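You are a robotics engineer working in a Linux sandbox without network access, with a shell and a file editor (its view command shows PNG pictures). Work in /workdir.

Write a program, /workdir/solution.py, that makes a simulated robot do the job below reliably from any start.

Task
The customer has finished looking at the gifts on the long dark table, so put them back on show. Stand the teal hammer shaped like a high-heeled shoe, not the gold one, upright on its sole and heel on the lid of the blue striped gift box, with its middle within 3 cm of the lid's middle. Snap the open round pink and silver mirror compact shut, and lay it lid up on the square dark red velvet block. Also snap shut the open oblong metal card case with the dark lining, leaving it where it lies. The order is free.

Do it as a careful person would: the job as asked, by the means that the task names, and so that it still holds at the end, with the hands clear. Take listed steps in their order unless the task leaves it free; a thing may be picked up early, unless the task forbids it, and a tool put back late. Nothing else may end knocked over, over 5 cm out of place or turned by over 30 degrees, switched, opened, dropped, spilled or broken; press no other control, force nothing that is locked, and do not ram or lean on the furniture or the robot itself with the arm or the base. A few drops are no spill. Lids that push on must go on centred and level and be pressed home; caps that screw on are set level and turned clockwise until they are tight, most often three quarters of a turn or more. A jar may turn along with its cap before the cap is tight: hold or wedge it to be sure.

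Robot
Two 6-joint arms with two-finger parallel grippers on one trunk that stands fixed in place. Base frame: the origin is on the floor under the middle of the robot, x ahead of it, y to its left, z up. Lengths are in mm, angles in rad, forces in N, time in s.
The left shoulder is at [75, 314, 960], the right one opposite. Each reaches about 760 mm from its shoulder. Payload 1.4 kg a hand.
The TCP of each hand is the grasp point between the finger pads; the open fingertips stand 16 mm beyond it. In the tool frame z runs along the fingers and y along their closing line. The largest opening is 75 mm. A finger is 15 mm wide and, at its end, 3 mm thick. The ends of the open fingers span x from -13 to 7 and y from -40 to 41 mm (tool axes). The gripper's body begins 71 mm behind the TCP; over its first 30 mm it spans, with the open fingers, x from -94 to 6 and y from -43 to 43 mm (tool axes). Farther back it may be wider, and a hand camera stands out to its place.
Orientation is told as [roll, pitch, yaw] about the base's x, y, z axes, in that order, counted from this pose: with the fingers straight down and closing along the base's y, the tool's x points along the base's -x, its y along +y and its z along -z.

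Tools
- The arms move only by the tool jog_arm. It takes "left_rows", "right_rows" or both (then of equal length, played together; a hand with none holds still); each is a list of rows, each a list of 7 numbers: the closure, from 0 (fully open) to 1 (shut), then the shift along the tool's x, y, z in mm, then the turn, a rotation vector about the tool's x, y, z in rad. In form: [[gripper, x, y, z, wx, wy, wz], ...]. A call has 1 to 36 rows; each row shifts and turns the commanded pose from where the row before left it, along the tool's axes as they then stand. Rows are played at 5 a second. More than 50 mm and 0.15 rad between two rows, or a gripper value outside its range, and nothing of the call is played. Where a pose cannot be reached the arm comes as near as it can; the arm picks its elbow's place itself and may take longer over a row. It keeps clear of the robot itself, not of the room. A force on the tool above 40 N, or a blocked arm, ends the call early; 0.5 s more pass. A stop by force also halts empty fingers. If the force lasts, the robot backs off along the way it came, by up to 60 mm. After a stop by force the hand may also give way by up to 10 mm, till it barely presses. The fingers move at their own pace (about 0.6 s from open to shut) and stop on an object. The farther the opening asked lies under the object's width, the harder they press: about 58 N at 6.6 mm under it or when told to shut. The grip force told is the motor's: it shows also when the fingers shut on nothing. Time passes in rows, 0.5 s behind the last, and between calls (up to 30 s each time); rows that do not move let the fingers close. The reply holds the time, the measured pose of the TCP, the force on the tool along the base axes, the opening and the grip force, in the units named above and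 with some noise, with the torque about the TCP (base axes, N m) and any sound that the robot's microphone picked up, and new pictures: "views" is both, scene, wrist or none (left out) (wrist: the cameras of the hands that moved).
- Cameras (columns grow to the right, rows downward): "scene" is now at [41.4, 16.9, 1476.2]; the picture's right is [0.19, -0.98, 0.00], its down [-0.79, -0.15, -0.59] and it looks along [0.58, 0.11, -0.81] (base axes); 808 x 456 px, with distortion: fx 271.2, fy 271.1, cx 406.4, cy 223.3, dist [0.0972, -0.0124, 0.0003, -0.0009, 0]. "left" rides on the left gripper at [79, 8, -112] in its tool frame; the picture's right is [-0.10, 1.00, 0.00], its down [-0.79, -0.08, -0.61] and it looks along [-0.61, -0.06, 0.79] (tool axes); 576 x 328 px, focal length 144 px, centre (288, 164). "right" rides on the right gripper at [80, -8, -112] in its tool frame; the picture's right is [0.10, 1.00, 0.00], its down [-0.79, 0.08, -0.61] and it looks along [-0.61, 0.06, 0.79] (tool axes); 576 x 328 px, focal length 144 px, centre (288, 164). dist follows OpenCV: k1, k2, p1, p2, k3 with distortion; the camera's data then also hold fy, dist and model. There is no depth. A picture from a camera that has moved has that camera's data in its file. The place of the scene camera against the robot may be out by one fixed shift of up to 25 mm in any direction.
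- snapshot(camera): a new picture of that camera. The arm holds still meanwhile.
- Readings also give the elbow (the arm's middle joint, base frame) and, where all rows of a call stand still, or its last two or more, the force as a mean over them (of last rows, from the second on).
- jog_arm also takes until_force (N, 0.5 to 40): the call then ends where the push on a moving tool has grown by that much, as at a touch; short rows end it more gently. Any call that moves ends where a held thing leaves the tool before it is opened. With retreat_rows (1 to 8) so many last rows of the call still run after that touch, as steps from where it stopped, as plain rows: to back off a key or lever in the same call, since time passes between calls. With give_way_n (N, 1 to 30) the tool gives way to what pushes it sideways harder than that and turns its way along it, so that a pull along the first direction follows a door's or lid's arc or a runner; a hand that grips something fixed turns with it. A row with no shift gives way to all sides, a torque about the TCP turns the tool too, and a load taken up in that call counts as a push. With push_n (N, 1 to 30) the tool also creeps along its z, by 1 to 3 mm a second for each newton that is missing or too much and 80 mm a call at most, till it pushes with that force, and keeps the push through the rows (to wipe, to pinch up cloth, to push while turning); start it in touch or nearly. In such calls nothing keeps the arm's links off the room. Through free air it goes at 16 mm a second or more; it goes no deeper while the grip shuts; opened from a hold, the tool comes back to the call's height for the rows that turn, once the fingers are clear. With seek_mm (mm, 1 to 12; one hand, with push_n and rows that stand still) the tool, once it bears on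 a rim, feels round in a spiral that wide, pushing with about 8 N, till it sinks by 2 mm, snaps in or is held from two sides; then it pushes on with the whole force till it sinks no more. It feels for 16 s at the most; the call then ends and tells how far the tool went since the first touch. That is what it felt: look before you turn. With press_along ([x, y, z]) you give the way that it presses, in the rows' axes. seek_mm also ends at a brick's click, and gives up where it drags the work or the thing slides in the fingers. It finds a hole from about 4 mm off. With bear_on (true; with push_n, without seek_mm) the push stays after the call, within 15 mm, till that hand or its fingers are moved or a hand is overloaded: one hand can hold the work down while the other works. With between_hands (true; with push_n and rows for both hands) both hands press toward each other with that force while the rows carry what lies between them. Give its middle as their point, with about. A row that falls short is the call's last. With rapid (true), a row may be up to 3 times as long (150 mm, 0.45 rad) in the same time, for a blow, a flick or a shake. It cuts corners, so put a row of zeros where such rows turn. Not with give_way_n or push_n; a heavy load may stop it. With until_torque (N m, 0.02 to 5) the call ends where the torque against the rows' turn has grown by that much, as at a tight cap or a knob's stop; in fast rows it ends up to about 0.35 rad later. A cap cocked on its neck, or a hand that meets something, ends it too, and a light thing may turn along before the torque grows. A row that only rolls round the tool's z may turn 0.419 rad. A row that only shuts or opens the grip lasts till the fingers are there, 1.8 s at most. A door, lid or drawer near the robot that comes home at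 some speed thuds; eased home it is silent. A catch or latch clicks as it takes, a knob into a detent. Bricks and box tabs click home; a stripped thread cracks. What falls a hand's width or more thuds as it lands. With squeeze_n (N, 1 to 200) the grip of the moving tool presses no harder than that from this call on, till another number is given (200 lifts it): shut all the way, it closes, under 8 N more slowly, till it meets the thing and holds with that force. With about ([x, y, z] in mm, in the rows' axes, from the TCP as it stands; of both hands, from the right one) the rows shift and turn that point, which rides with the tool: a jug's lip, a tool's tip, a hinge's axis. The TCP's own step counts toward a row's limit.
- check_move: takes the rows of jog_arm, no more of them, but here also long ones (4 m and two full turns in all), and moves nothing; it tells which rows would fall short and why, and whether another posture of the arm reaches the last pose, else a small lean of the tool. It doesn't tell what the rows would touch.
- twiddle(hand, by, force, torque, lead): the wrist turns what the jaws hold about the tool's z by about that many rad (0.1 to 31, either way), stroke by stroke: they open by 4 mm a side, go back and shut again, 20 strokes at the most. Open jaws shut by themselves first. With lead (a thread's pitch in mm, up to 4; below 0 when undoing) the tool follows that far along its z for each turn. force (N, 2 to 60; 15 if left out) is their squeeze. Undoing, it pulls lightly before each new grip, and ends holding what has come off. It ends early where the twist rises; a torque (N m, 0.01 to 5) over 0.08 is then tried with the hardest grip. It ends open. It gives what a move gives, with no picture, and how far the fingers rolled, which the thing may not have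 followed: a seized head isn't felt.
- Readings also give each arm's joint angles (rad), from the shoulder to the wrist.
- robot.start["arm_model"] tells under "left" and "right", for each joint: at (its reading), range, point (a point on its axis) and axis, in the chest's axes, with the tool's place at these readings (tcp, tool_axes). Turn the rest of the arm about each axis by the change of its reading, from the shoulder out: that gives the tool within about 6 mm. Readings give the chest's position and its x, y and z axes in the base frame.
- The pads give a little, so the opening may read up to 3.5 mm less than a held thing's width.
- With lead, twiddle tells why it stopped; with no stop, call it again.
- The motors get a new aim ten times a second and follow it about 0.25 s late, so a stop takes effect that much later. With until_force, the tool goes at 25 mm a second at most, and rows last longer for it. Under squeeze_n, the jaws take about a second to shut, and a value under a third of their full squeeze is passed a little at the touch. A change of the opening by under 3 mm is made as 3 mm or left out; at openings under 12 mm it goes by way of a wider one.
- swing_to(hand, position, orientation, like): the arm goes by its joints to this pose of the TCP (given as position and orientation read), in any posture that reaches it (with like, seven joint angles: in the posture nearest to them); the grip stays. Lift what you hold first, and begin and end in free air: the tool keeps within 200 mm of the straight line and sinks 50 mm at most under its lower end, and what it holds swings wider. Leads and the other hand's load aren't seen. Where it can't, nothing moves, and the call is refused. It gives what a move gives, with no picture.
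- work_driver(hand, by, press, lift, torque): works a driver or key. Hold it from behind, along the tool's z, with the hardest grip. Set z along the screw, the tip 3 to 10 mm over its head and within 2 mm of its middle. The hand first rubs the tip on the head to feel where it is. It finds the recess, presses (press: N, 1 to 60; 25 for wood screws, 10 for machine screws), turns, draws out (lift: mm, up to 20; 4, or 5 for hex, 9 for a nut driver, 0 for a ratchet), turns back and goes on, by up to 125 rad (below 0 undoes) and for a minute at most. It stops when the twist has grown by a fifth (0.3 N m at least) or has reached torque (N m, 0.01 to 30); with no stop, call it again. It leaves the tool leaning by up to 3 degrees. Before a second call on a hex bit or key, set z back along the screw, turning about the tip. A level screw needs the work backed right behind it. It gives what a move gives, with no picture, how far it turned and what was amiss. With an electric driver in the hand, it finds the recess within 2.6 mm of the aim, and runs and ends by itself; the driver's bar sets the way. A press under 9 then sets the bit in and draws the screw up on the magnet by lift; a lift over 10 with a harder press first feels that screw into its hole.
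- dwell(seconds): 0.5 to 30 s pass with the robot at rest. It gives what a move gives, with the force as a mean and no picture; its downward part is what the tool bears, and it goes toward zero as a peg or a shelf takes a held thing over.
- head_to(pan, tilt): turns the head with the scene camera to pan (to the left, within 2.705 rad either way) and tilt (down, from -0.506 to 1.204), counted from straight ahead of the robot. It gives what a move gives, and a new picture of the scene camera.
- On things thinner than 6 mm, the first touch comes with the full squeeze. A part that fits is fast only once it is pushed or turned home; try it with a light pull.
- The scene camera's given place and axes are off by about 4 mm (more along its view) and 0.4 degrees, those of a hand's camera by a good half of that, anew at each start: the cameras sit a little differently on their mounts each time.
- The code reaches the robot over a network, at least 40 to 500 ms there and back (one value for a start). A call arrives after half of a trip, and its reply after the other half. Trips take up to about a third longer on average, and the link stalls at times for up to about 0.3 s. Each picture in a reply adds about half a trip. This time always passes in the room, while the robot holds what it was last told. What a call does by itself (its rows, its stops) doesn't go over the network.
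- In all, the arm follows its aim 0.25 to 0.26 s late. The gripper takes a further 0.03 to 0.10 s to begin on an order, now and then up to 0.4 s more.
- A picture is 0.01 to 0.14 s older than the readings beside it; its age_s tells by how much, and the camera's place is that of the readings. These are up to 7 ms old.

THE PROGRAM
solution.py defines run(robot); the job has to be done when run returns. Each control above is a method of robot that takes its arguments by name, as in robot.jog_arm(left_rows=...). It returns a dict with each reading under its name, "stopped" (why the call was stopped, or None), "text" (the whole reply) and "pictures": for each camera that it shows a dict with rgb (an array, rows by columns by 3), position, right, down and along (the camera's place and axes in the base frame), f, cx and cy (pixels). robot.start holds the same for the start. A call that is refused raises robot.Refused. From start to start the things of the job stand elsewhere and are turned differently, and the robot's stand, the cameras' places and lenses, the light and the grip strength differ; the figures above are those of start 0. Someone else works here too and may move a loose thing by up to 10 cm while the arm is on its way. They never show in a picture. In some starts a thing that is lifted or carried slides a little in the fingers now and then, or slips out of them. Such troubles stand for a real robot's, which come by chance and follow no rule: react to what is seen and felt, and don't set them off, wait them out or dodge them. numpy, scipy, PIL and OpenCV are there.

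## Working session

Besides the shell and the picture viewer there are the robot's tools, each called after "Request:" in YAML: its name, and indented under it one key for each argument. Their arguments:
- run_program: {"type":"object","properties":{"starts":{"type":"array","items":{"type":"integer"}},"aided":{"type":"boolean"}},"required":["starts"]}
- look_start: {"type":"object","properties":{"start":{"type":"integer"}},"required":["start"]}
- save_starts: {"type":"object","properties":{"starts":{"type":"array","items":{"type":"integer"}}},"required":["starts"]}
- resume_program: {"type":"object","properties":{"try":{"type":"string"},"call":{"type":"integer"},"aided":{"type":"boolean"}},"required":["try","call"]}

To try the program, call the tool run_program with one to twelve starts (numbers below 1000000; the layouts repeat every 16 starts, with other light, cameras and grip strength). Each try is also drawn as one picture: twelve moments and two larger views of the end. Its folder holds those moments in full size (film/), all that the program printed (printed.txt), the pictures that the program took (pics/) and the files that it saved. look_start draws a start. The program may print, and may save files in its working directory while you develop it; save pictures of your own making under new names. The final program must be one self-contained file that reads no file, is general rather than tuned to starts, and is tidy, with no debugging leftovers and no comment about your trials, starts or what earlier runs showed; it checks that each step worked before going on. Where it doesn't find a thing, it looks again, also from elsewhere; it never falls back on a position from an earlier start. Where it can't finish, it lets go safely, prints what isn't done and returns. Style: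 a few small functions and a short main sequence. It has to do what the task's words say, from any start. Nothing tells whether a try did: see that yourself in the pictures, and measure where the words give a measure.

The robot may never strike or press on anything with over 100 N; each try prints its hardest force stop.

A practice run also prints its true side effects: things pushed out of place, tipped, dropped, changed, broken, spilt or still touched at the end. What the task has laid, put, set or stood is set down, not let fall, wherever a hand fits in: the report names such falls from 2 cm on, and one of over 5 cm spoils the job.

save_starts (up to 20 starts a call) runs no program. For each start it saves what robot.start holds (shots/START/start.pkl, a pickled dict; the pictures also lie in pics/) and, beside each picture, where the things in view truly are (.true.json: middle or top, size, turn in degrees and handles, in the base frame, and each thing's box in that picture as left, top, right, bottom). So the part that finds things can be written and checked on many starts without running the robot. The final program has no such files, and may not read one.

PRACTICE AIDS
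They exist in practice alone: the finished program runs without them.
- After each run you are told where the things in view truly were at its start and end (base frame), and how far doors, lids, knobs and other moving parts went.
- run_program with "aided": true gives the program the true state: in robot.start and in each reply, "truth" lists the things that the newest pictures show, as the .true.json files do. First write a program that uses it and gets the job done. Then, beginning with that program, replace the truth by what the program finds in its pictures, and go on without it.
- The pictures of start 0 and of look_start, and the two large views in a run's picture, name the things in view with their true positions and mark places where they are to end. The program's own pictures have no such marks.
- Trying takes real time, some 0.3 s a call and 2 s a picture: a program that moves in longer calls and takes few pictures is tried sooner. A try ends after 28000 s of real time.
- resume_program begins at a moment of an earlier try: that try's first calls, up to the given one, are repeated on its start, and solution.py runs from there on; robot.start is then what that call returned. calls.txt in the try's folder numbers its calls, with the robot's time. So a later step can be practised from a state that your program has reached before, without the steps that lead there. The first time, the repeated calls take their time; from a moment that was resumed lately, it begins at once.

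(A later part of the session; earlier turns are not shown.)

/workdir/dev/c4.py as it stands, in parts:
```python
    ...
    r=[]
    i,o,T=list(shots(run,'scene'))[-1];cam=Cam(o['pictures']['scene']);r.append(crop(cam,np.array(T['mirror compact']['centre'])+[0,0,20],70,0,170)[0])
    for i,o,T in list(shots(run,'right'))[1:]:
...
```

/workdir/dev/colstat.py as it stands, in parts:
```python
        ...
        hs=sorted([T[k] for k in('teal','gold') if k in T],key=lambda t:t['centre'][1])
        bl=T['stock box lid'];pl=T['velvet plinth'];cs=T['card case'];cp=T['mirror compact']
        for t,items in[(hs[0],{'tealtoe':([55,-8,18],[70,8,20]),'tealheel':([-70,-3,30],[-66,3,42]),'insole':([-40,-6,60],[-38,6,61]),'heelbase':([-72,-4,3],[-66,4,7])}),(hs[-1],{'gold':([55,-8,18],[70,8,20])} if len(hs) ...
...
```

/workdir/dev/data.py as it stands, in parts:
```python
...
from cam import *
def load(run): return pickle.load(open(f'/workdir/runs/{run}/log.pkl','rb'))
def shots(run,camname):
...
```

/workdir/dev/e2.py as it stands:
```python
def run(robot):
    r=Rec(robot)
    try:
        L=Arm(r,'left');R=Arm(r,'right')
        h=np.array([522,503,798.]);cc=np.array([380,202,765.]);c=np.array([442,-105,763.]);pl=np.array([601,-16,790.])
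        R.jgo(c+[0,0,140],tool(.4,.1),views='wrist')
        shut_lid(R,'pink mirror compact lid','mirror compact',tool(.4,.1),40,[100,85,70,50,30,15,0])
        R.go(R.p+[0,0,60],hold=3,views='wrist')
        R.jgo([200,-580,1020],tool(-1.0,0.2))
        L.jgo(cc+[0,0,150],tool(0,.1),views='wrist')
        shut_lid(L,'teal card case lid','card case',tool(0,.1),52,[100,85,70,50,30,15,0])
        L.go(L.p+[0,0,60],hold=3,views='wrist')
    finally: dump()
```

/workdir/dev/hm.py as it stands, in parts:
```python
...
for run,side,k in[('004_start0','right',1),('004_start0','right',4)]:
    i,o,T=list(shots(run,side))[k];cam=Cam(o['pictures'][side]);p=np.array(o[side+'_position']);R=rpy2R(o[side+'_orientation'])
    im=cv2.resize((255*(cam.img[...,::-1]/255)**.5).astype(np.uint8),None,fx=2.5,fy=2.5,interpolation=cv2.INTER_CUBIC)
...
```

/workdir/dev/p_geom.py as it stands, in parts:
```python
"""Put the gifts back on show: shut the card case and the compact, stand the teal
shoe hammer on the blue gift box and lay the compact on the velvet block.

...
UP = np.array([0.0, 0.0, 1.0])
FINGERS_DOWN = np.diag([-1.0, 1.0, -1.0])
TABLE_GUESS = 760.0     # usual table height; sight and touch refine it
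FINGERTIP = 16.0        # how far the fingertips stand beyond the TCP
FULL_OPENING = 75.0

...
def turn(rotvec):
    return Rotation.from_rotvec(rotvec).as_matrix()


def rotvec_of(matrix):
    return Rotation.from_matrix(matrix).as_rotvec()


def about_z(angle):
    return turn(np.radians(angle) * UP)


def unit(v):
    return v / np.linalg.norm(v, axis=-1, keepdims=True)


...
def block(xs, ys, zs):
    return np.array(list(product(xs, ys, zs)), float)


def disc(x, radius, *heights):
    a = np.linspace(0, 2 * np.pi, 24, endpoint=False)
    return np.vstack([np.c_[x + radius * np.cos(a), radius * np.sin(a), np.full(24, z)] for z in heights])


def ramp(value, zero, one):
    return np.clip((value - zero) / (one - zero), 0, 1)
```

View /workdir/v/a.png

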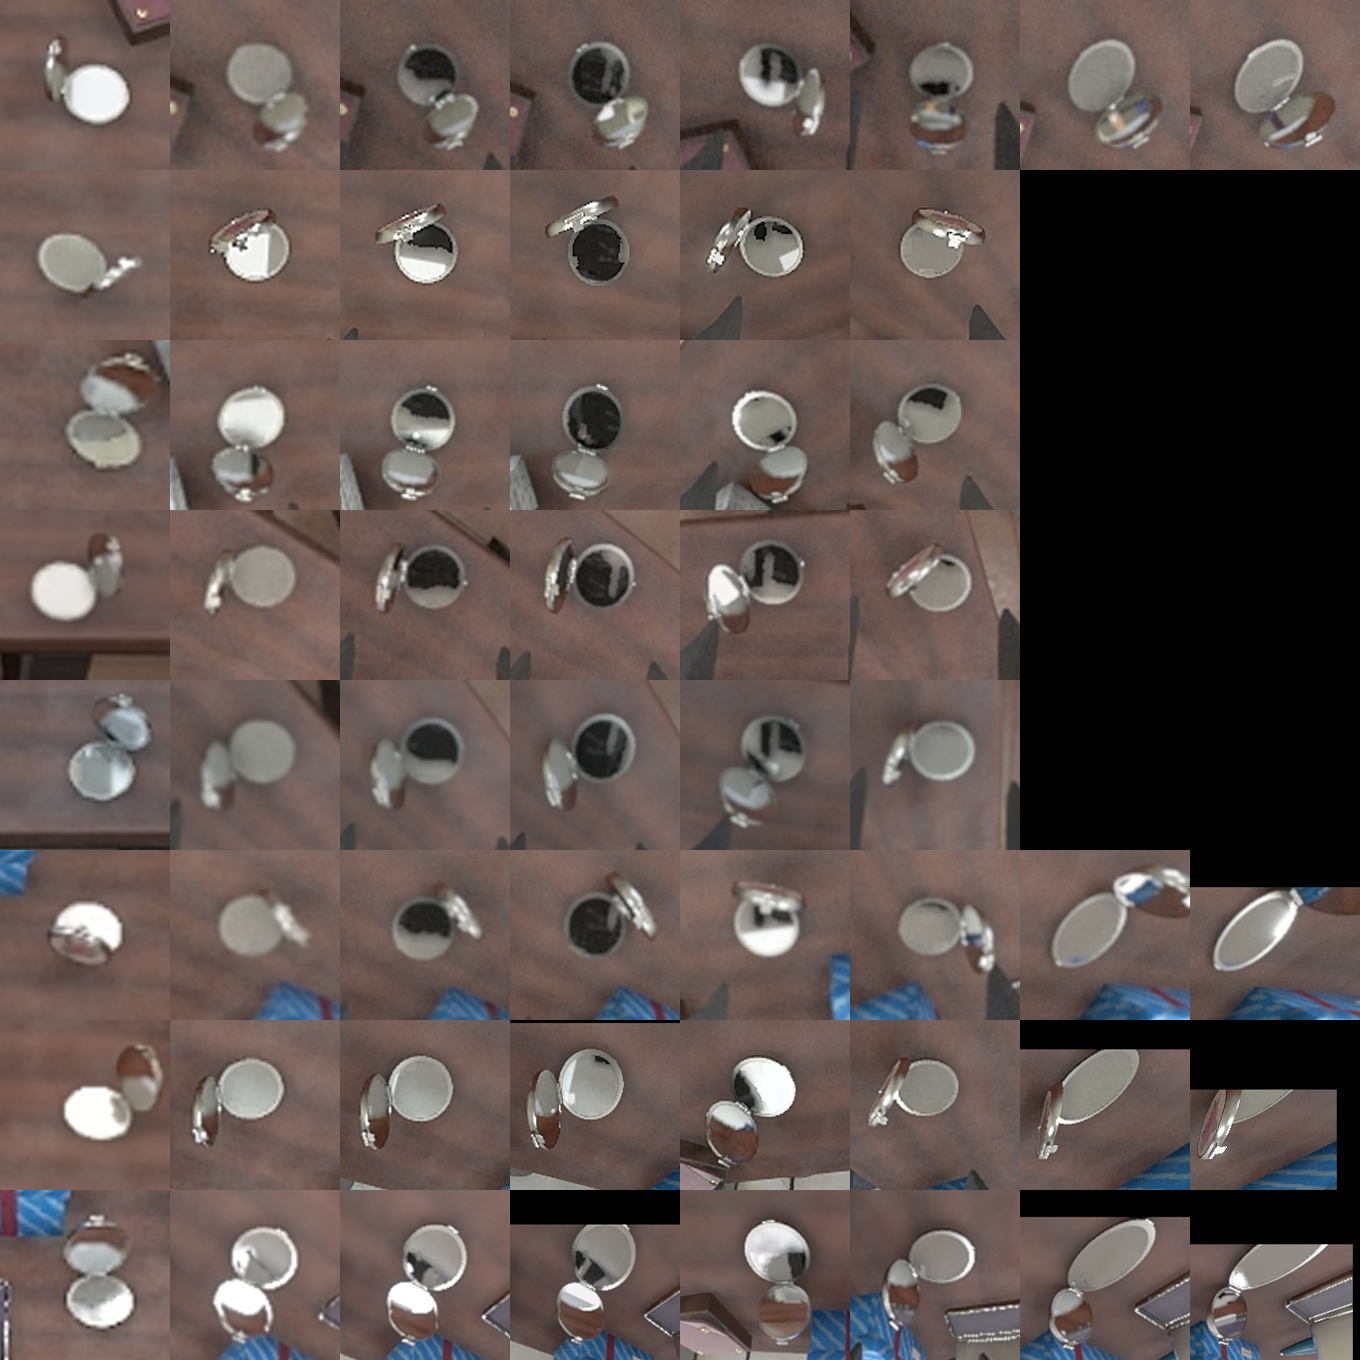

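```bash
cd /workdir/dev; cat > p_things.py <<'E'


# ---------------------------------------------------------------- the things
# A model is a list of convex parts, (colour, corner points).  Its origin is the middle of
# its footprint; x runs from heel to toe, or from the hinge to the catch.

SOLE = [(-84, 75, 9), (-76, 74, 15), (-60, 72, 16), (-45, 65, 14), (-30, 54, 13),
        (-15, 40, 16), (0, 27, 19), (15, 15, 22), (30, 7, 23)]   # x, top, half width
TOE = [(14, 8, 30, 22), (32, 1, 31, 23), (50, 0, 27, 22), (70, 1, 20, 14), (84, 6, 14, 3)]
HINGES = {"compact": np.array([-27.0, 0, 7]), "case": np.array([-34.0, 0, 10])}
LID_OPEN = 100.0
LID_THICKNESS = 6.0
BOX_HEIGHT = 73.0
BLOCK_HEIGHT = 30.0


def shoe_parts(colour, insole):
    def strip(a, b, low, high):
        return np.vstack([block([x], [-w, w], [z + low, z + high]) for x, z, w in (a, b)])
    toe = [np.vstack([block([x], [-w, w], [low, (low + high) / 2]), block([x], [-w / 2, w / 2], [high])])
           for x, low, high, w in TOE]
    return ([(insole, strip(a, b, -3, 0)) for a, b in zip(SOLE, SOLE[1:])]
            + [("other", strip(a, b, -6, -3)) for a, b in zip(SOLE, SOLE[1:])]
            + [(colour, np.vstack(pair)) for pair in zip(toe, toe[1:])]
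            + [("other", disc(-64, 10, 75)), ("other", disc(24, 15, 31, 37)), ("metal", disc(-68, 10.5, 0, 24)),
               (colour, np.vstack([disc(-68, 8, 24), disc(-66, 14, 64)]))])


def lid_parts(kind, angle, parts):
    swing = turn([0, -np.radians(angle), 0])
    return [(colour, points @ swing.T + HINGES[kind]) for colour, points in parts]


def compact_parts(angle):
    lid = [("mirror", disc(27, 27, 0, 4)), ("mirror" if angle else "metal", disc(27, 26, 4, 6.5))]
    return [("metal", disc(0, 27, 0, 6))] + lid_parts("compact", angle, lid)


def case_parts(angle):
    lid = [("mirror", block([0, 68], [-47, 47], [0, 3])), ("metal", block([0, 68], [-47, 47], [3, 6]))]
    return ([("metal", block([-34, 34], [-47, 47], [0, 10])), ("lining", block([-30, 30], [-43, 43], [9, 10]))]
            + lid_parts("case", angle, lid))


def box_parts(colour):
    return [(colour, block([-80, 80], [-55, 55], [0, 53])), (colour, block([-84, 84], [-59, 59], [53, BOX_HEIGHT]))]


MODELS = {
    "teal hammer": lambda _: shoe_parts("teal", "white"),
    "gold hammer": lambda _: shoe_parts("gold", "other"),
    "blue box": lambda _: box_parts("blue"),
    "white box": lambda _: box_parts("white"),
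    "velvet block": lambda _: [("dark", block([-50, 50], [-50, 50], [0, BLOCK_HEIGHT])),
                               ("velvet", block([-49, 49], [-49, 49], [BLOCK_HEIGHT]))],
    "compact": compact_parts,
    "case": case_parts,
}
SYMMETRY = {"blue box": 180, "white box": 180, "velvet block": 90}


@dataclass
class Thing:
    kind: str
    at: np.ndarray
    yaw: float = 0.0
    lid: float = 0.0
    fit: float = 0.0      # how well the picture bore the model out, 1 at best

    @property
    def axes(self):
        return about_z(self.yaw)

    def place(self, points):
        return points @ self.axes.T + self.at

    def parts(self):
        return MODELS[self.kind](self.lid)

    def bounds(self):
        points = np.vstack([points for _, points in self.parts()])
        return points.min(0), points.max(0)

    def distance(self, points):
        """Distance of the points from the boxes round the parts."""
        local = (points - self.at) @ self.axes
        return np.min([np.linalg.norm(local - np.clip(local, p.min(0), p.max(0)), axis=-1)
                       for _, p in self.parts()], 0)
E
cat > p_see.py <<'E'


# ---------------------------------------------------------------- seeing

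class View:
    """A picture and its camera.  Solids that hide part of it can be masked out."""

    def __init__(self, picture):
        self.rgb = picture["rgb"]
        self.at = np.array(picture["position"], float)
        self.axes = np.array([picture["right"], picture["down"], picture["along"]], float).T
        self.focal = np.array([picture["f"], picture.get("fy", picture["f"])])
        self.centre = np.array([picture["cx"], picture["cy"]]) - 0.5
        self.dist = np.array(picture.get("dist", np.zeros(5)), float)
        self.free = np.ones(self.rgb.shape[:2], np.uint8)
        log = np.log(cv2.GaussianBlur(self.rgb.astype(np.float32), (0, 0), 0.7) + 8)
        self.colour = np.dstack([log.mean(2), log[..., 0] - log[..., 1], log[..., 2] - log[..., 1]])

    def project(self, points):
        local = (points - self.at) @ self.axes
        xy = local[..., :2] / np.maximum(local[..., 2:], 1e-3)
        r2 = np.minimum((xy ** 2).sum(-1, keepdims=True), 5)
        k1, k2, p1, p2, k3 = self.dist
        xy = xy * (1 + r2 * (k1 + r2 * (k2 + r2 * k3)) + 2 * xy @ [[p2], [p1]]) + r2 * [p2, p1]
        return np.clip(xy * self.focal + self.centre, -1e4, 1e4)

    def rays(self, pixels):
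        xy = cv2.undistortPoints(((pixels - self.centre) / self.focal)[:, None], np.eye(3), self.dist)
        return unit(np.c_[xy[:, 0], np.ones(len(xy))] @ self.axes.T)

    def mask(self, solids, margin=3):
        for points in solids:
            outline = cv2.convexHull(np.int32(self.project(points)))
            cv2.fillConvexPoly(self.free, outline, 0)
            cv2.polylines(self.free, [outline], True, 0, 2 * margin)

    def sample(self, points):
        """Colours at a grid of points, and which of the points can be seen."""
        pixels = self.project(points).astype(np.float32)
        return (cv2.remap(self.colour, pixels, None, cv2.INTER_LINEAR, borderMode=cv2.BORDER_REPLICATE),
                cv2.remap(self.free, pixels, None, cv2.INTER_NEAREST) > 0)

    def table_colour(self, near):
        """The colour of the table top as it looks near a place."""
        xs, ys = np.meshgrid(np.linspace(*WORK_STRIP, 40), near[1] + np.linspace(-250, 250, 60))
        colour, seen = self.sample(np.dstack([xs, ys, np.full_like(xs, near[2])]))
        return np.median(colour[seen], 0) if seen.sum() > 30 else np.median(self.colour, (0, 1))

    def edges(self):
        """The planes through the camera and each straight edge, and the edges' lengths."""
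        grey = 255 * (cv2.cvtColor(self.rgb, cv2.COLOR_RGB2GRAY) / 255) ** 0.6
        ends = cv2.createLineSegmentDetector().detect(grey.astype(np.uint8))[0].reshape(-1, 2, 2).astype(float)
        length = np.linalg.norm(ends[:, 0] - ends[:, 1], axis=1)
        columns, rows = np.int32(ends.mean(1)).T
        keep = (length > 14) & (self.free[rows, columns] > 0)
        return unit(np.cross(self.rays(ends[keep, 0]), self.rays(ends[keep, 1]))), length[keep]


def alignment(normals, length, frames):
    """How much edge length runs along the axes of each of the frames."""
    off = np.abs(normals @ frames).min(-1)
    return (np.exp(-0.5 * (off / 0.012) ** 2) * length).sum(-1)


def room_axes(view):
    """The directions of walls and furniture, from a head picture."""
    frames = turn(np.outer(np.radians(np.arange(-45, 45, 0.2)), UP))
    return frames[alignment(*view.edges(), frames).argmax()]


def camera_skew(view, room):
    """The small turn of a camera that lines the edges in its picture up with the room."""
    normals, length = view.edges()
    steps = np.radians(np.arange(-9.0, 9.1))
    turns = turn(block(steps, steps, steps))
    skew = turns[alignment(normals, length, turns.transpose(0, 2, 1) @ room).argmax()]
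    noise = np.hypot(0.002, 1.3 * length ** -1.5)
    for slack in (0.01, 0.006, 0.003, 0, 0):
        turned = normals @ skew.T
        along = room.T[np.abs(turned @ room).argmin(1)]
        off, variance = (turned * along).sum(1), noise ** 2 + slack ** 2
        slope = np.cross(turned, along)
        weighted = slope.T / variance / (1 + off ** 2 / variance / 2) ** 2
        skew = turn(-np.linalg.solve(weighted @ slope + 100 * np.eye(3), weighted @ off)) @ skew
    return rotvec_of(skew)


def evidence(colour):
    """For each model colour, a map from -1 (speaks against it) to 1 (shows it).

    The colours come as lightness, redness and blueness, counted from the table's.
    """
    light, red, blue = colour.transpose(2, 0, 1)
    odd = np.maximum.reduce([ramp(light, 0.2, 0.5), ramp(light, -0.5, -0.9), ramp(red, -0.07, -0.17),
                             ramp(red, 0.1, 0.25), ramp(abs(blue), 0.05, 0.13)])
    plain = ramp(red, -0.5, -0.35) * ramp(red, 0.1, 0) * ramp(abs(blue), 0.25, 0.15)
    cold = ramp(red, -0.3, -0.48)
    greenish = ramp(blue + 0.35 * red, 0.04, -0.02)
    shows = {
        "metal": np.maximum(odd * plain, ramp(light, -0.7, -1.1)),
        "white": ramp(light, 0.45, 0.85) * plain,
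        "teal": cold * greenish * ramp(blue, -0.1, 0),
        "blue": cold * (1 - greenish) * ramp(light, -0.5, -0.1),
        "gold": ramp(blue, -0.2, -0.35) * ramp(red, 0.3, 0.15) * ramp(light, -0.2, 0.1),
        "lining": ramp(blue, 0.06, 0.14) * ramp(red, 0, -0.06) * (1 - cold) * ramp(light, 0.7, 0.4),
        "velvet": ramp(blue, 0.04, 0.1) * ramp(red, -0.14, -0.06),
    }
    maps = {name: 2 * value - 1 + 0.5 * odd * (1 - value) for name, value in shows.items()}
    maps["mirror"] = odd * (1 - 0.7 * cold) - 0.4
    maps["other"] = 0.6 * odd - 0.4
    maps["dark"] = 0.6 * ramp(light, -0.1, -0.45) - 0.3 - 0.5 * shows["velvet"]
    return maps


class Patch:
    """What a pinhole camera at the view's place would see looking straight at a thing."""

    def __init__(self, view, thing, reach, grain):
        low, high = thing.bounds()
        self.eye, self.middle = view.at, thing.at + UP * high[2] / 2
        along = self.middle - self.eye
        right = unit(np.cross(along, view.axes[:, 1]))
        self.axes = np.column_stack([right, np.cross(unit(along), right), unit(along)])
        self.focal = np.linalg.norm(along) / grain
        self.half = int((np.linalg.norm(np.maximum(high, -low) * [1, 1, 0.5]) * 1.25 + HALO) / grain)
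        self.reach = int(np.ceil(reach / grain))
        self.halo = np.ones((2 * int(np.ceil(HALO / grain)) + 1,) * 2, np.uint8)
        steps = np.arange(-self.half - self.reach, self.half + self.reach + 1)
        colour, self.seen = view.sample(self.eye + self.ray(np.dstack(np.meshgrid(steps, steps))))
        colour -= view.table_colour(thing.at)
        bare = self.seen & (abs(colour) < [0.4, 0.15, 0.1]).all(2)
        if bare.mean() > 0.1:
            colour -= np.median(colour[bare], 0)
        self.maps = {name: np.float32(value * self.seen) for name, value in evidence(colour).items()}
        self.area = grain ** 2

    def ray(self, offset):
        return offset @ self.axes[:, :2].T + self.focal * self.axes[:, 2]

    def draw(self, thing):
        """One silhouette for each colour of the model."""
        parts = [(colour, (thing.place(points) - self.eye) @ self.axes) for colour, points in thing.parts()]
        colours = sorted({colour for colour, _ in parts})
        canvas = np.zeros((2 * self.half + 1,) * 2, np.uint8)
        for colour, points in sorted(parts, key=lambda part: -np.linalg.norm(part[1].mean(0))):
            pixels = self.focal * points[:, :2] / np.maximum(points[:, 2:], 10) + self.half
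            cv2.fillConvexPoly(canvas, cv2.convexHull(np.int32(16 * pixels)), colours.index(colour) + 1, shift=4)
        return {colour: np.float32(canvas == i + 1) for i, colour in enumerate(colours)}

    def match(self, thing):
        """Slide the thing to where it explains most; gives that amount and the thing there."""
        shapes = self.draw(thing)
        whole = sum(shapes.values())
        halo = cv2.dilate(whole, self.halo) - whole
        spill = np.maximum(self.maps[KEY_COLOUR[thing.kind]], 0)
        score = sum(cv2.matchTemplate(self.maps[colour], shape, cv2.TM_CCORR) for colour, shape in shapes.items())
        score -= cv2.matchTemplate(spill, halo, cv2.TM_CCORR)
        offsets = np.dstack(np.meshgrid(*[np.arange(-self.reach, self.reach + 1)] * 2))
        rays = self.ray(offsets)
        shifts = self.eye + rays * (self.middle - self.eye)[2] / np.minimum(rays[..., 2:], -1e-3) - self.middle
        score[np.linalg.norm(shifts, axis=2) > 1.5 * self.reach * self.area ** 0.5] = -np.inf
        best = np.unravel_index(score.argmax(), score.shape)
        return score[best], replace(thing, at=thing.at + shifts[best], fit=score[best] / max(whole.sum(), 1))


def best_match(view, variants, reach, grain):
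    patch = Patch(view, variants[0], reach, grain)
    if not (patch.maps[KEY_COLOUR[variants[0].kind]] > 0.3).any():
        return 0.0, replace(variants[0], fit=0.0)
    return max((patch.match(variant) for variant in variants), key=lambda found: found[0])


def refine(view, thing):
    for reach, span, grain in ((14, 12, 2.0), (6, 4, 1.2), (3, 1.5, 0.8)):
        variants = [replace(thing, yaw=thing.yaw + span * k) for k in (0, -0.5, 0.5, -1, 1)]
        score, thing = best_match(view, variants, reach, grain)
    return score, thing


def search(view, guess, reach, lids=None, keep=3):
    """The best places for a thing within reach (x, y) of a guess, at any yaw, best first."""
    tile = np.linalg.norm(guess.at - view.at) / 8
    xs, ys = (2 * tile * (np.arange(n) - (n - 1) / 2) for n in np.ceil(np.broadcast_to(reach, 2) / tile))
    yaws = np.arange(0, SYMMETRY.get(guess.kind, 360), 15.0)
    found = [best_match(view, [replace(guess, at=guess.at + shift, yaw=guess.yaw + yaw, lid=lid)
                               for yaw in yaws for lid in lids or [guess.lid]], tile + 4, 3.5)
             for shift in block(xs, ys, [0])]
    found = [refine(view, thing) for _, thing in sorted(found, key=lambda f: -f[0])[:keep]]
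    return [thing for _, thing in sorted(found, key=lambda f: -f[0])]
E
python3 - <<'E'
s=open('/workdir/dev/p_things.py').read()
s=s.replace('''SYMMETRY =''','''KEY_COLOUR = {"teal hammer": "teal", "gold hammer": "gold", "blue box": "blue", "white box": "white",
              "velvet block": "velvet", "compact": "metal", "case": "metal"}
SYMMETRY =''')
open('/workdir/dev/p_things.py','w').write(s)
s=open('/workdir/dev/p_geom.py').read()
s=s.replace('''FINGERTIP =''','''WORK_STRIP = (450.0, 700.0)     # the band ahead of the robot that is mostly table top
HALO = 7.0              # width of the band round a model that must not look like it
FINGERTIP =''')
open('/workdir/dev/p_geom.py','w').write(s)
E
cat > lib.py <<'E'
import sys,types,os
D=os.path.dirname(os.path.abspath(__file__))
def load_parts(*names):
    m=types.ModuleType('sol');sys.modules['sol']=m
    for n in names: exec(compile(open(f'{D}/{n}.py').read(),f'{D}/{n}.py','exec'),m.__dict__)
    return m
import numpy as np,cv2,pickle
def load(run): return pickle.load(open(f'/workdir/runs/{run}/log.pkl','rb'))
def true_things(S,entries):
    """truth entries (latest per thing) -> dict kind -> Thing"""
    T={}
    for t in entries:
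        n=t['name'];c=np.array(t['centre'],float)
        if 'size' not in t: continue
        at=np.array([c[0],c[1],t['foot_top_z'][0]])
        if n=='shoe hammer': T.setdefault('h',[]).append(S.Thing('teal hammer',at,t['yaw']))
        if n=='stock box' and t['size'][0]==160: T['blue box']=S.Thing('blue box',at,t['yaw'])
        if n=='velvet plinth': T['velvet block']=S.Thing('velvet block',at,t['yaw'])
        if n=='card case': T['case']=S.Thing('case',at,t['yaw'],100)
        if n=='mirror compact': T['compact']=S.Thing('compact',at,t['yaw']-90,100)
    for t in entries:
        if t['name']=='teal card case lid' and 'case' in T: T['case'].lid=round(t['now']) if t['now']>3 else 0
        if t['name']=='pink mirror compact lid' and 'compact' in T: T['compact'].lid=round(t['now']) if t['now']>3 else 0
    h=T.pop('h',[])
    if len(h)==2: T['teal hammer']=h[0];T['gold hammer']=h[1];h[1].kind='gold hammer'
    return T
def wrap(a,p=360): return (a+p/2)%p-p/2
def picture(S,view,things,centre,half=110,n=220,cols=((0,255,0),(255,0,255),(0,255,255))):
    along=centre-view.at;d=np.linalg.norm(along);along=along/d
    right=S.unit(np.cross(view.axes[:,1],along));down=np.cross(along,right)
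    g=np.linspace(-half,half,n);X,Y=np.meshgrid(g,g)
    P=centre+X[...,None]*right+Y[...,None]*down
    px=view.project(P).astype(np.float32)
    im=cv2.remap(view.rgb,px,None,cv2.INTER_CUBIC)[...,::-1];im=(255*(im/255)**.75).astype(np.uint8).copy()
    im[cv2.remap(view.free,px,None,cv2.INTER_NEAREST)==0,0]=120
    for t,c in zip(things,cols):
        for _,p in t.parts():
            q=t.place(p)-view.at;u=(np.c_[q@right,q@down]/np.maximum(q@along,5)[:,None]*d+half)/(2*half)*(n-1)
            cv2.polylines(im,[cv2.convexHull(np.int32(u*8))],True,c,1,cv2.LINE_AA,3)
    return im
def sheet(ims,cols,out='/workdir/v/a.png'):
    ims=list(ims)
    while len(ims)%cols: ims.append(ims[0]*0)
    cv2.imwrite(out,np.vstack([np.hstack(ims[i:i+cols]) for i in range(0,len(ims),cols)]))
def label(im,s):
    for j,l in enumerate(s.split('\n')): cv2.putText(im,l,(2,11+12*j),0,.38,(0,255,255),1,cv2.LINE_AA)
    return im
E
cat > t_head.py <<'E'
from lib import *
import time
S=load_parts('p_geom','p_things','p_see')
RUNS=['005_start%d'%s for s in(1,2,3,4,7,10,11,13)]
ims=[]
for run in RUNS:
    L=load(run);o=L[6][2];T=true_things(S,o['truth']);v=S.View(o['pictures']['scene'])
    print(run,'room',np.degrees(S.rotvec_of(S.room_axes(v))[2]).round(1))
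    for k in ('blue box','teal hammer','gold hammer','velvet block','case','compact'):
        t0=time.time();F=S.search(v,S.Thing(k,np.array([560,0,760.]),0,T[k].lid),(230,700));f=F[0]
        oth=[x for x in F if np.linalg.norm(x.at-f.at)>40]
        print('  ',k.ljust(13),(f.at-T[k].at)[:2].round(0),round(wrap(f.yaw-T[k].yaw,S.SYMMETRY.get(k,360))),'fit %.2f'%f.fit,[(x.at[:2].round(0).tolist(),round(float(x.fit),2)) for x in oth],'%.1fs'%(time.time()-t0))
        ims.append(picture(S,v,[f],f.at+[0,0,25],120,170))
sheet(ims,12)
E
python3 t_head.py
```

```text
005_start1 room -0.2Traceback (most recent call last):
  File "/workdir/dev/t_head.py", line 10, in <module>
    t0=time.time();F=S.search(v,S.Thing(k,np.array([560,0,760.]),0,T[k].lid),(230,700));f=F[0]
                                                                   ~^^^
KeyError: 'blue box'
```

```bash
cd /workdir/dev; python3 - <<'E'
from lib import *
L=load('005_start1');
for t in L[6][2]['truth']: print(t)
E
```

```text
{'name': 'shoe hammer', 'centre': [414.0, 474.0, 798.0], 'size': [168.0, 47.0, 76.0], 'yaw': 0.0, 'tilt': 0, 'foot_top_z': [760.0, 836.0]}
{'name': 'stock box lid', 'centre': [540.0, 183.0, 823.0], 'size': [168.0, 118.0, 20.0], 'yaw': -90.0, 'tilt': 0, 'foot_top_z': [813.0, 833.0]}
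{'name': 'pink mirror compact lid', 'centre': [438.0, -18.0, 793.0], 'handles': [[439.0, -14.0, 822.0]], 'moves': 'turns', 'axis': [-0.97, 0.25, 0.0], 'pivot': [436.0, -26.0, 767.0], 'now': 100.1, 'shut_open': [0.0, 115.0]}
{'name': 'mirror compact', 'centre': [429.0, -52.0, 763.0], 'size': [54.0, 54.0, 6.0], 'yaw': -14.0, 'tilt': 0, 'foot_top_z': [760.0, 766.0]}
{'name': 'velvet plinth', 'centre': [541.0, -115.0, 775.0], 'size': [100.0, 100.0, 30.0], 'yaw': -160.0, 'tilt': 0, 'foot_top_z': [760.0, 790.0]}
{'name': 'teal card case lid', 'centre': [380.0, 226.0, 803.0], 'handles': [[380.0, 231.0, 838.0]], 'moves': 'turns', 'axis': [-1.0, 0.0, 0.0], 'pivot': [380.0, 217.0, 770.0], 'now': 100.0, 'shut_open': [0.0, 115.0]}
{'name': 'order pad', 'centre': [420.0, 726.0, 766.0], 'size': [100.0, 140.0, 12.0], 'yaw': -86.0, 'tilt': 0, 'foot_top_z': [760.0, 772.0]}
{'name': 'shoe hammer', 'centre': [505.0, 553.0, 798.0], 'size': [168.0, 47.0, 76.0], 'yaw': 0.0, 'tilt': 0, 'foot_top_z': [760.0, 836.0]}
{'name': 'stock box lid', 'centre': [500.0, -526.0, 815.0], 'size': [158.0, 118.0, 20.0], 'yaw': -89.0, 'tilt': 0, 'foot_top_z': [805.0, 825.0]}
{'name': 'stock box', 'centre': [500.0, -526.0, 790.0], 'size': [150.0, 110.0, 61.0], 'yaw': -89.0, 'tilt': 0, 'foot_top_z': [760.0, 821.0]}
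```

```bash
cd /workdir/dev; sed -i "s/if n=='stock box' and t\['size'\]\[0\]==160: T\['blue box'\]=S.Thing('blue box',at,t\['yaw'\])/if n=='stock box lid' and t['size'][0]==168: T['blue box']=S.Thing('blue box',at-[0,0,53],t['yaw'])/" lib.py; python3 t_head.py
```

```text
005_start1 room -0.2
   blue box      [  2. -11.] 0 fit 0.74 [([599.0, 215.0], 0.21)] 0.5s
   teal hammer   [  2. -12.] 0 fit 0.45 [([624.0, 677.0], 0.0), ([200.0, 741.0], 0.0)] 0.9s
   gold hammer   [  2. -12.] -1 fit 0.29 [([664.0, 696.0], 0.1)] 1.2s
   velvet block  [ 0. -8.] 0 fit 0.51 [([258.0, -791.0], 0.03)] 0.3sTraceback (most recent call last):
  File "/workdir/dev/t_head.py", line 10, in <module>
    t0=time.time();F=S.search(v,S.Thing(k,np.array([560,0,760.]),0,T[k].lid),(230,700));f=F[0]
                                                                   ~^^^
KeyError: 'case'
```

```bash
cd /workdir/dev; cat >> lib.py <<'E'
def truth_log(L):
    """list (per log entry) of accumulated truth entries"""
    hs=[]
    for n,k,o in L:
        h=[t for t in o.get('truth',[]) if t['name']=='shoe hammer']
        if len(h)==2: hs=sorted(h,key=lambda t:t['centre'][1]);break
    def key(t):
        if t['name']=='shoe hammer' and hs: return 'h1' if np.linalg.norm(np.subtract(t['centre'],hs[1]['centre']))<25 else 'h0'
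        return t['name']+str(t.get('size',[0])[0] if 'box' in t['name'] else '')
    T={}
    for n,k,o in L:
        for t in o.get('truth',[]): T.setdefault(key(t),t)
    out=[]
    for n,k,o in L:
        for t in o.get('truth',[]): T[key(t)]=t
        out.append([T[k] for k in sorted(T)])
    return out
E
sed -i "s/T=true_things(S,o\['truth'\])/T=true_things(S,truth_log(L)[6])/" t_head.py; python3 t_head.py
```

```text
005_start1 room -0.2
   blue box      [  2. -11.] 0 fit 0.74 [([599.0, 215.0], 0.21)] 0.6s
   teal hammer   [  2. -12.] 0 fit 0.45 [([624.0, 677.0], 0.0), ([200.0, 741.0], 0.0)] 1.1s
   gold hammer   [  2. -12.] -1 fit 0.29 [([664.0, 696.0], 0.1)] 1.3s
   velvet block  [ 0. -8.] 0 fit 0.51 [([258.0, -791.0], 0.03)] 0.3s
   case          [353.  64.] -90 fit 0.59 [([732.0, 311.0], 0.55)] 0.6s
   compact       [  3. -10.] 9 fit 0.78 [([266.0, 100.0], 0.46), ([264.0, -80.0], 0.36)] 0.5s
005_start2 room -0.2
   blue box      [-0. -4.] -1 fit 0.72 [] 0.5s
   teal hammer   [-1. -8.] 2 fit 0.33 [([913.0, 527.0], 0.0), ([930.0, 305.0], 0.0)] 1.0s
   gold hammer   [-135.  276.] -57 fit 0.09 [([647.0, 688.0], 0.07)] 1.2s
   velvet block  [-2.  5.] 3 fit 0.39 [([768.0, -636.0], 0.0), ([283.0, -834.0], -0.1)] 0.2s
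   case          [275. 167.] -90 fit 0.60 [([727.0, 306.0], 0.55)] 0.5s
   compact       [5. 5.] 14 fit 0.75 [([270.0, 104.0], 0.46), ([266.0, -77.0], 0.35)] 0.4s
005_start3 room -0.2
   blue box      [  4. -18.] -1 fit 0.76 [] 0.5s
   teal hammer   [  2. -15.] 1 fit 0.40 [([930.0, -82.0], 0.0), ([339.0, -662.0], 0.0)] 0.8s
   gold hammer   [  2. -15.] 0 fit 0.25 [([539.0, 729.0], 0.04), ([756.0, 705.0], 0.06)] 1.4s
   velvet block  [  0. -19.] 1 fit 0.49 [([440.0, 594.0], -0.64)] 0.3s
   case          [354. 313.] -88 fit 0.55 [([836.0, 310.0], 0.49), ([480.0, -82.0], 0.72)] 0.5s
   compact       [  1. -22.] 4 fit 0.61 [([364.0, 494.0], 0.45), ([352.0, 103.0], 0.44)] 0.4s
005_start4 room 0.2
   blue box      [14. 13.] -1 fit 0.76 [] 0.5s
   teal hammer   [10. 12.] 1 fit 0.40 [([924.0, 522.0], 0.0), ([339.0, -662.0], 0.0)] 1.0s
   gold hammer   [-118.  290.] -132 fit 0.10 [([720.0, 718.0], 0.07), ([830.0, -631.0], 0.07)] 1.2s
   velvet block  [11. 16.] -1 fit 0.43 [] 0.3s
   case          [343. 194.] -83 fit 0.51 [([515.0, 94.0], 0.64), ([790.0, 322.0], 0.47)] 0.6s
   compact       [15. 16.] -6 fit 0.71 [([321.0, 119.0], 0.45)] 0.6s
005_start7 room 0.4
   blue box      [  3. -14.] 1 fit 0.74 [([339.0, -662.0], 0.0)] 0.6s
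   teal hammer   [ -1. -17.] 0 fit 0.44 [([652.0, 713.0], 0.0), ([696.0, 733.0], 0.0)] 1.4s
   gold hammer   [ -2. -20.] 0 fit 0.27 [([710.0, 742.0], 0.09), ([514.0, 764.0], -0.01)] 1.3s
   velvet block  [  3. -12.] -1 fit 0.50 [] 0.3s
   case          [  5. -15.] 0 fit 0.61 [([783.0, 221.0], 0.51)] 0.5s
   compact       [  5. -13.] -5 fit 0.69 [([312.0, 132.0], 0.49)] 0.4s
005_start10 room 0.4
   blue box      [18. -5.] 0 fit 0.77 [([339.0, -662.0], 0.0)] 0.4s
   teal hammer   [13. -4.] 1 fit 0.43 [([943.0, -55.0], 0.0), ([914.0, 536.0], 0.0)] 1.1s
   gold hammer   [13. -5.] 0 fit 0.20 [([524.0, 782.0], 0.01), ([450.0, 779.0], -0.2)] 1.2s
   velvet block  [17. -3.] -2 fit 0.47 [([781.0, -662.0], 0.0)] 0.2s
   case          [366. 213.] -88 fit 0.53 [([850.0, 308.0], 0.45), ([434.0, 23.0], 0.33)] 0.5s
   compact       [-174.  254.] -129 fit 0.50 [([324.0, 514.0], 0.44), ([314.0, -50.0], 0.42)] 0.4s
005_start11 room 0.4
   blue box      [  7. -12.] 0 fit 0.76 [] 0.4s
   teal hammer   [  1. -12.] 0 fit 0.45 [([659.0, 678.0], 0.0), ([923.0, 517.0], 0.0)] 0.8s
   gold hammer   [-139.  279.] -124 fit 0.16 [([714.0, 699.0], 0.09)] 1.2s
   velvet block  [  5. -10.] 2 fit 0.46 [] 0.2s
   case          [268. 171.] -90 fit 0.57 [([785.0, 313.0], 0.52), ([523.0, 67.0], 0.67)] 0.5s
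   compact       [  9. -12.] -8 fit 0.67 [([311.0, 100.0], 0.46), ([311.0, 98.0], 0.45)] 0.4s
005_start13 room -0.4
   blue box      [-11. -14.] -1 fit 0.58 [] 0.4s
   teal hammer   [-11. -14.] 0 fit 0.40 [([843.0, -39.0], 0.16), ([936.0, -298.0], 0.0)] 1.2s
   gold hammer   [ -9. -14.] -1 fit 0.26 [([707.0, 684.0], 0.11), ([757.0, 694.0], 0.09)] 1.2s
   velvet block  [-16. -10.] -4 fit 0.43 [([240.0, -800.0], 0.04)] 0.4s
   case          [257. 169.] -90 fit 0.55 [([554.0, 67.0], 0.66), ([830.0, 315.0], 0.4)] 0.7s
   compact       [-249.  135.] 18 fit 0.46 [([358.0, 498.0], 0.43)] 0.6s
```

View /workdir/v/a.png

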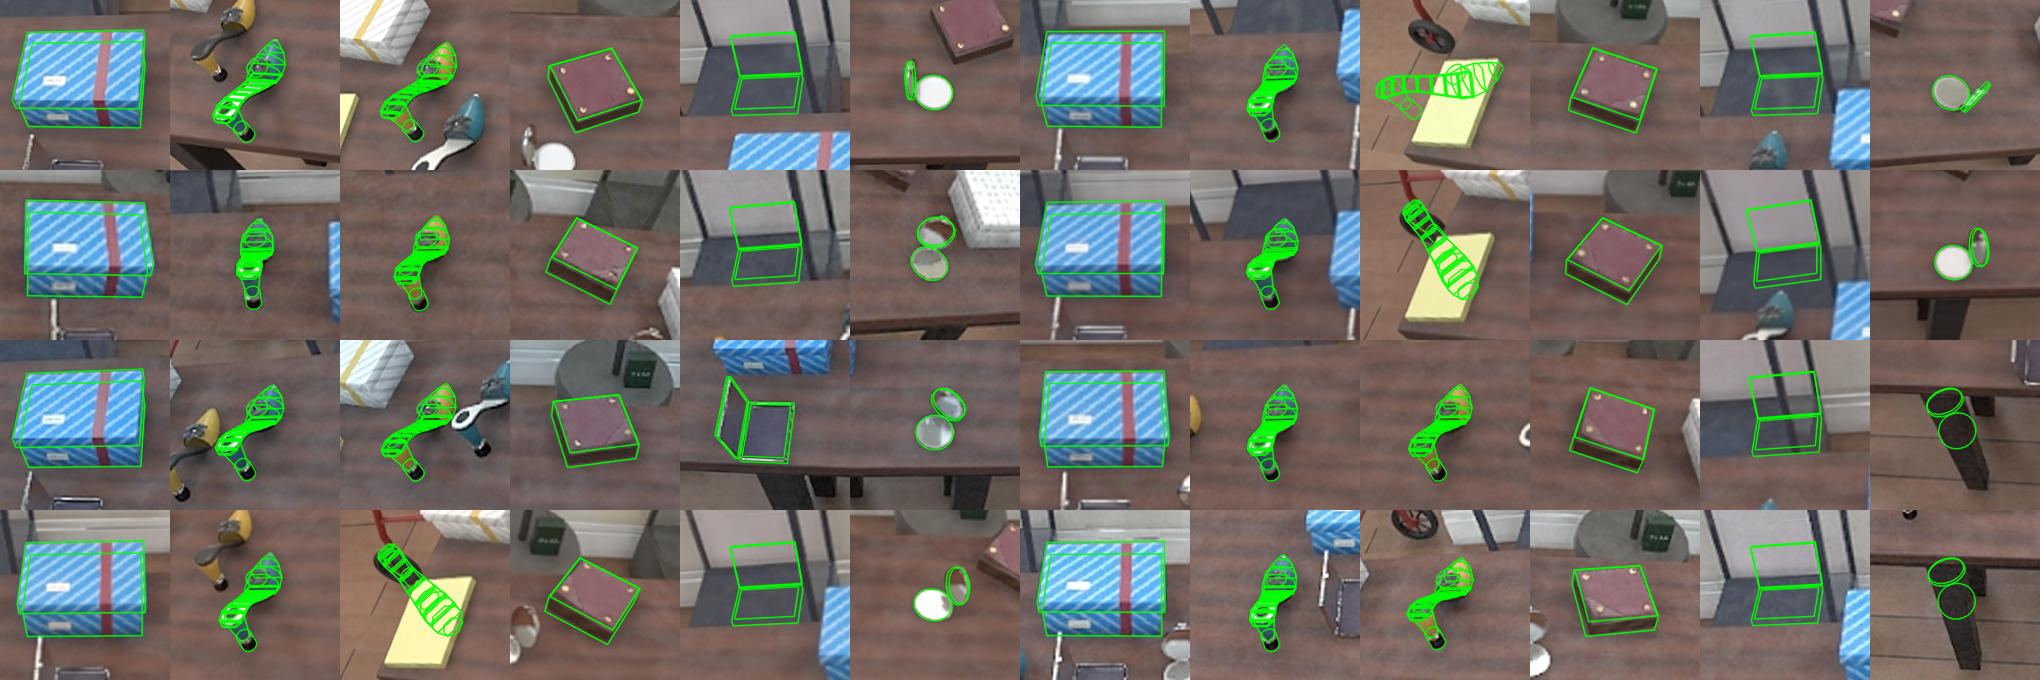

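```bash
cd /workdir/dev; cat > t_tab.py <<'E'
from lib import *
S=load_parts('p_geom','p_things','p_see')
RUNS=['005_start%d'%s for s in(1,2,3,4,7,10,11,13)]
ims=[]
for run in RUNS:
    L=load(run);o=L[6][2];v=S.View(o['pictures']['scene'])
    xs=np.arange(200,1000,3.);X,Y=np.meshgrid(xs,np.linspace(-450,450,90))
    c,seen=v.sample(np.dstack([X,Y,X*0+760]));p=np.median(c,0);p=p-np.median(p[(xs>450)&(xs<650)],0)
    im=np.full((170,800,3),255,np.uint8)
    for j,(col,k) in enumerate([((0,0,0),80),((0,0,255),250),((255,0,0),250)]):
        cv2.polylines(im,[np.int32(np.c_[xs-200,85-k*p[:,j]])],False,col)
    for x in range(200,1000,100): cv2.putText(im,str(x),(x-200,165),0,.35,(0,100,0));im[:,x-200]=200
    im[85]=180;im[-1]=0
    ims.append(im)
sheet(ims,2)
E
python3 t_tab.py
```

```text
(no output)
```

View /workdir/v/a.png

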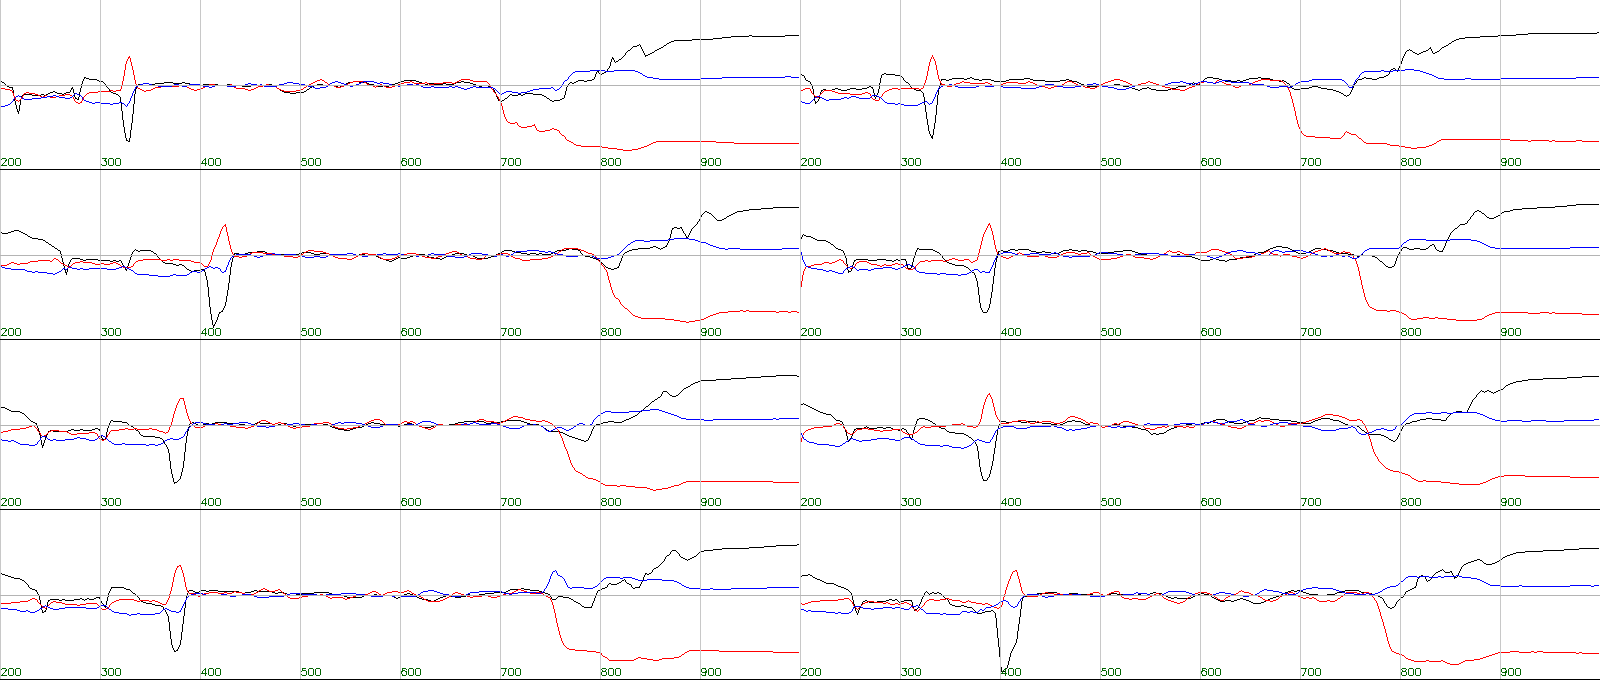

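```bash
cd /workdir/dev; python3 - <<'E'
s=open('p_see.py').read()
a=s.index('    def table_colour');b=s.index('    def edges')
s=s[:a]+s[b:]
a=s.index('def room_axes');b=s.index('def camera_skew')
s=s[:a]+'''class Table:
    """The table top, as a band across the room, found in a head picture."""

    def __init__(self, view):
        frames = turn(np.outer(np.radians(np.arange(-45, 45, 0.2)), UP))
        self.axes = frames[alignment(*view.edges(), frames).argmax()]
        depths = np.arange(150.0, 1000.0, 3)
        profile = np.median(view.sample(self.grid(depths, np.linspace(-450, 450, 90)))[0], 0)
        usual = np.median(profile[abs(depths - WORK_DISTANCE) < 100], 0)
        edge = (abs(profile - usual) > [0.3, 0.09, 0.09]).any(1)
        self.near = depths[edge & (depths < WORK_DISTANCE)].max(initial=depths[0])
        self.far = depths[edge & (depths > WORK_DISTANCE)].min(initial=depths[-1])

    def grid(self, depths, widths):
        return np.dstack(np.broadcast_arrays(depths, widths[:, None], TABLE_TOP)) @ self.axes.T

    def bears(self, points):
        return abs(points @ self.axes[:, 0] - (self.near + self.far) / 2) < (self.far - self.near) / 2

    def colour(self, view, near):
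        """The colour of the top as it looks near a place."""
        colour, seen = view.sample(self.grid(np.linspace(self.near + 25, self.far - 25, 40),
                                             near @ self.axes[:, 1] + np.linspace(-250, 250, 60)))
        return np.median(colour[seen], 0) if seen.sum() > 30 else np.median(view.colour, (0, 1))


'''+s[b:]
s=s.replace('''def __init__(self, picture):
        self.rgb = picture["rgb"]''','''def __init__(self, picture, table=None):
        self.rgb, self.table = picture["rgb"], table''')
s=s.replace('colour -= view.table_colour(thing.at)','colour -= view.table.colour(view, thing.at)')
s=s.replace('''        self.area = grain ** 2
''','''        rays = self.ray(np.dstack(np.meshgrid(*[np.arange(-self.reach, self.reach + 1)] * 2)))
        self.shifts = rays * along[2] / np.minimum(rays[..., 2:], -1e-3) - along
        self.barred = (np.linalg.norm(self.shifts, axis=2) > 1.5 * reach) | ~view.table.bears(thing.at + self.shifts)
''')
a=s.index('        offsets = np.dstack');b=s.index('        best = np.unravel')
s=s[:a]+'        score[self.barred] = -1\n'+s[b:]
s=s.replace('at=thing.at + shifts[best]','at=thing.at + self.shifts[best] * [1, 1, 0]')
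s=s.replace('''"gold": ramp(blue, -0.2, -0.35) * ramp(red, 0.3, 0.15) * ramp(light, -0.2, 0.1),''','''"gold": ramp(blue, -0.2, -0.35) * ramp(red, -0.17, -0.1) * ramp(light, -0.2, 0.1),''')
open('p_see.py','w').write(s)
s=open('p_geom.py').read()
s=s.replace('''TABLE_GUESS = 760.0     # usual table height; sight and touch refine it
WORK_STRIP = (450.0, 700.0)     # the band ahead of the robot that is mostly table top
''','''TABLE_TOP = 760.0       # the table's height; each arm refines it by touch
WORK_DISTANCE = 570.0   # this far ahead of the robot there is table
''')
open('p_geom.py','w').write(s)
E
cat > t_head.py <<'E'
from lib import *
import time
S=load_parts('p_geom','p_things','p_see')
RUNS=['005_start%d'%s for s in(1,2,3,4,7,10,11,13)]
ims=[]
for run in RUNS:
    L=load(run);o=L[6][2];T=true_things(S,truth_log(L)[6]);v=S.View(o['pictures']['scene']);v.table=S.Table(v)
    print(run,v.table.near,v.table.far,end=' ')
    for k in ('blue box','white box','white box','teal hammer','gold hammer','velvet block','case','compact'):
        t0=time.time();F=S.search(v,S.Thing(k,np.array([(v.table.near+v.table.far)/2,0,760.]),0,100*(k in('case','compact'))),(190,900));f=F[0]
        oth=[x for x in F if np.linalg.norm(x.at-f.at)>40]
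        if k in T: print('|',k[:4],*(f.at-T[k].at)[:2].round(0).astype(int),round(wrap(f.yaw-T[k].yaw,S.SYMMETRY.get(k,360))),'%.2f'%f.fit,[round(float(x.fit),2) for x in oth[:1]],end=' ')
        else: print('|',k[:4],*f.at[:2].round(0).astype(int),'%.2f'%f.fit,end=' ')
        v.mask([f.place(p) for _,p in f.parts()],1)
    print()
E
python3 t_head.py
```

```text
005_start1 333.0 705.0 | blue 3 -11 0 0.74 [] | whit 498 -532 0.44 | whit 624 688 0.42 | teal 2 -12 0 0.45 [0.0] | gold 2 -12 -1 0.29 [0.0] | velv 0 -8 0 0.51 [] | case 4 -11 0 0.62 [0.37] | comp 3 -9 4 0.76 [0.21] 
005_start2 336.0 696.0 | blue 1 -3 0 0.72 [0.0] | whit 499 -518 0.45 | whit 620 681 0.33 | teal -1 -8 1 0.33 [0.0] | gold 0 -13 0 0.21 [0.0] | velv -2 5 4 0.38 [0.0] | case 4 -4 1 0.65 [0.31] | comp 5 5 2 0.78 [0.07] 
005_start3 426.0 810.0 | blue 4 -18 -1 0.76 [0.0] | whit 596 -548 0.47 | whit 725 688 0.42 | teal 2 -15 1 0.41 [0.0] | gold 2 -14 -1 0.25 [0.0] | velv 0 -19 1 0.49 [0.0] | case 0 -17 0 0.72 [0.3] | comp 0 -21 1 0.62 [0.32] 
005_start4 390.0 762.0 | blue 14 13 0 0.76 [] | whit 561 -508 0.46 | whit 683 710 0.38 | teal 11 12 1 0.40 [0.0] | gold 10 9 0 0.25 [0.0] | velv 11 16 -1 0.43 [0.0] | case 14 13 1 0.63 [-0.0] | comp 15 15 -5 0.71 [0.31] 
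005_start7 384.0 765.0 | blue 3 -14 1 0.74 [0.0] | whit 555 -490 0.48 | whit 667 727 0.35 | teal -1 -17 0 0.44 [0.0] | gold 200 196 -150 0.00 [0.0] | velv 3 -12 -1 0.50 [0.0] | case 4 -15 0 0.61 [0.36] | comp 5 -13 -5 0.69 [0.33] 
005_start10 393.0 771.0 | blue 18 -4 1 0.77 [0.0] | whit 565 -482 0.48 | whit 681 746 0.39 | teal 13 -3 1 0.44 [0.0] | gold 12 -5 0 0.21 [0.0] | velv 16 -4 -2 0.47 [] | case 16 -5 0 0.73 [0.25] | comp 245 -885 150 0.37 [0.35] 
005_start11 381.0 756.0 | blue 7 -12 0 0.76 [0.0] | whit 555 -541 0.50 | whit 672 690 0.37 | teal 1 -11 1 0.45 [0.0] | gold 2 -10 0 0.25 [0.0] | velv 5 -11 2 0.47 [0.0] | case 4 -13 0 0.67 [-0.0] | comp 8 -12 -6 0.67 [0.29] 
005_start13 417.0 783.0 | blue -11 -14 0 0.58 [0.23] | whit 579 -533 0.44 | whit 714 684 0.39 | teal 203 -211 120 0.00 [0.0] | gold -9 -14 -1 0.26 [0.0] | velv -17 -10 -1 0.43 [0.0] | case -9 -13 2 0.67 [0.57] | comp -11 -13 2 0.56 [0.32] 
```

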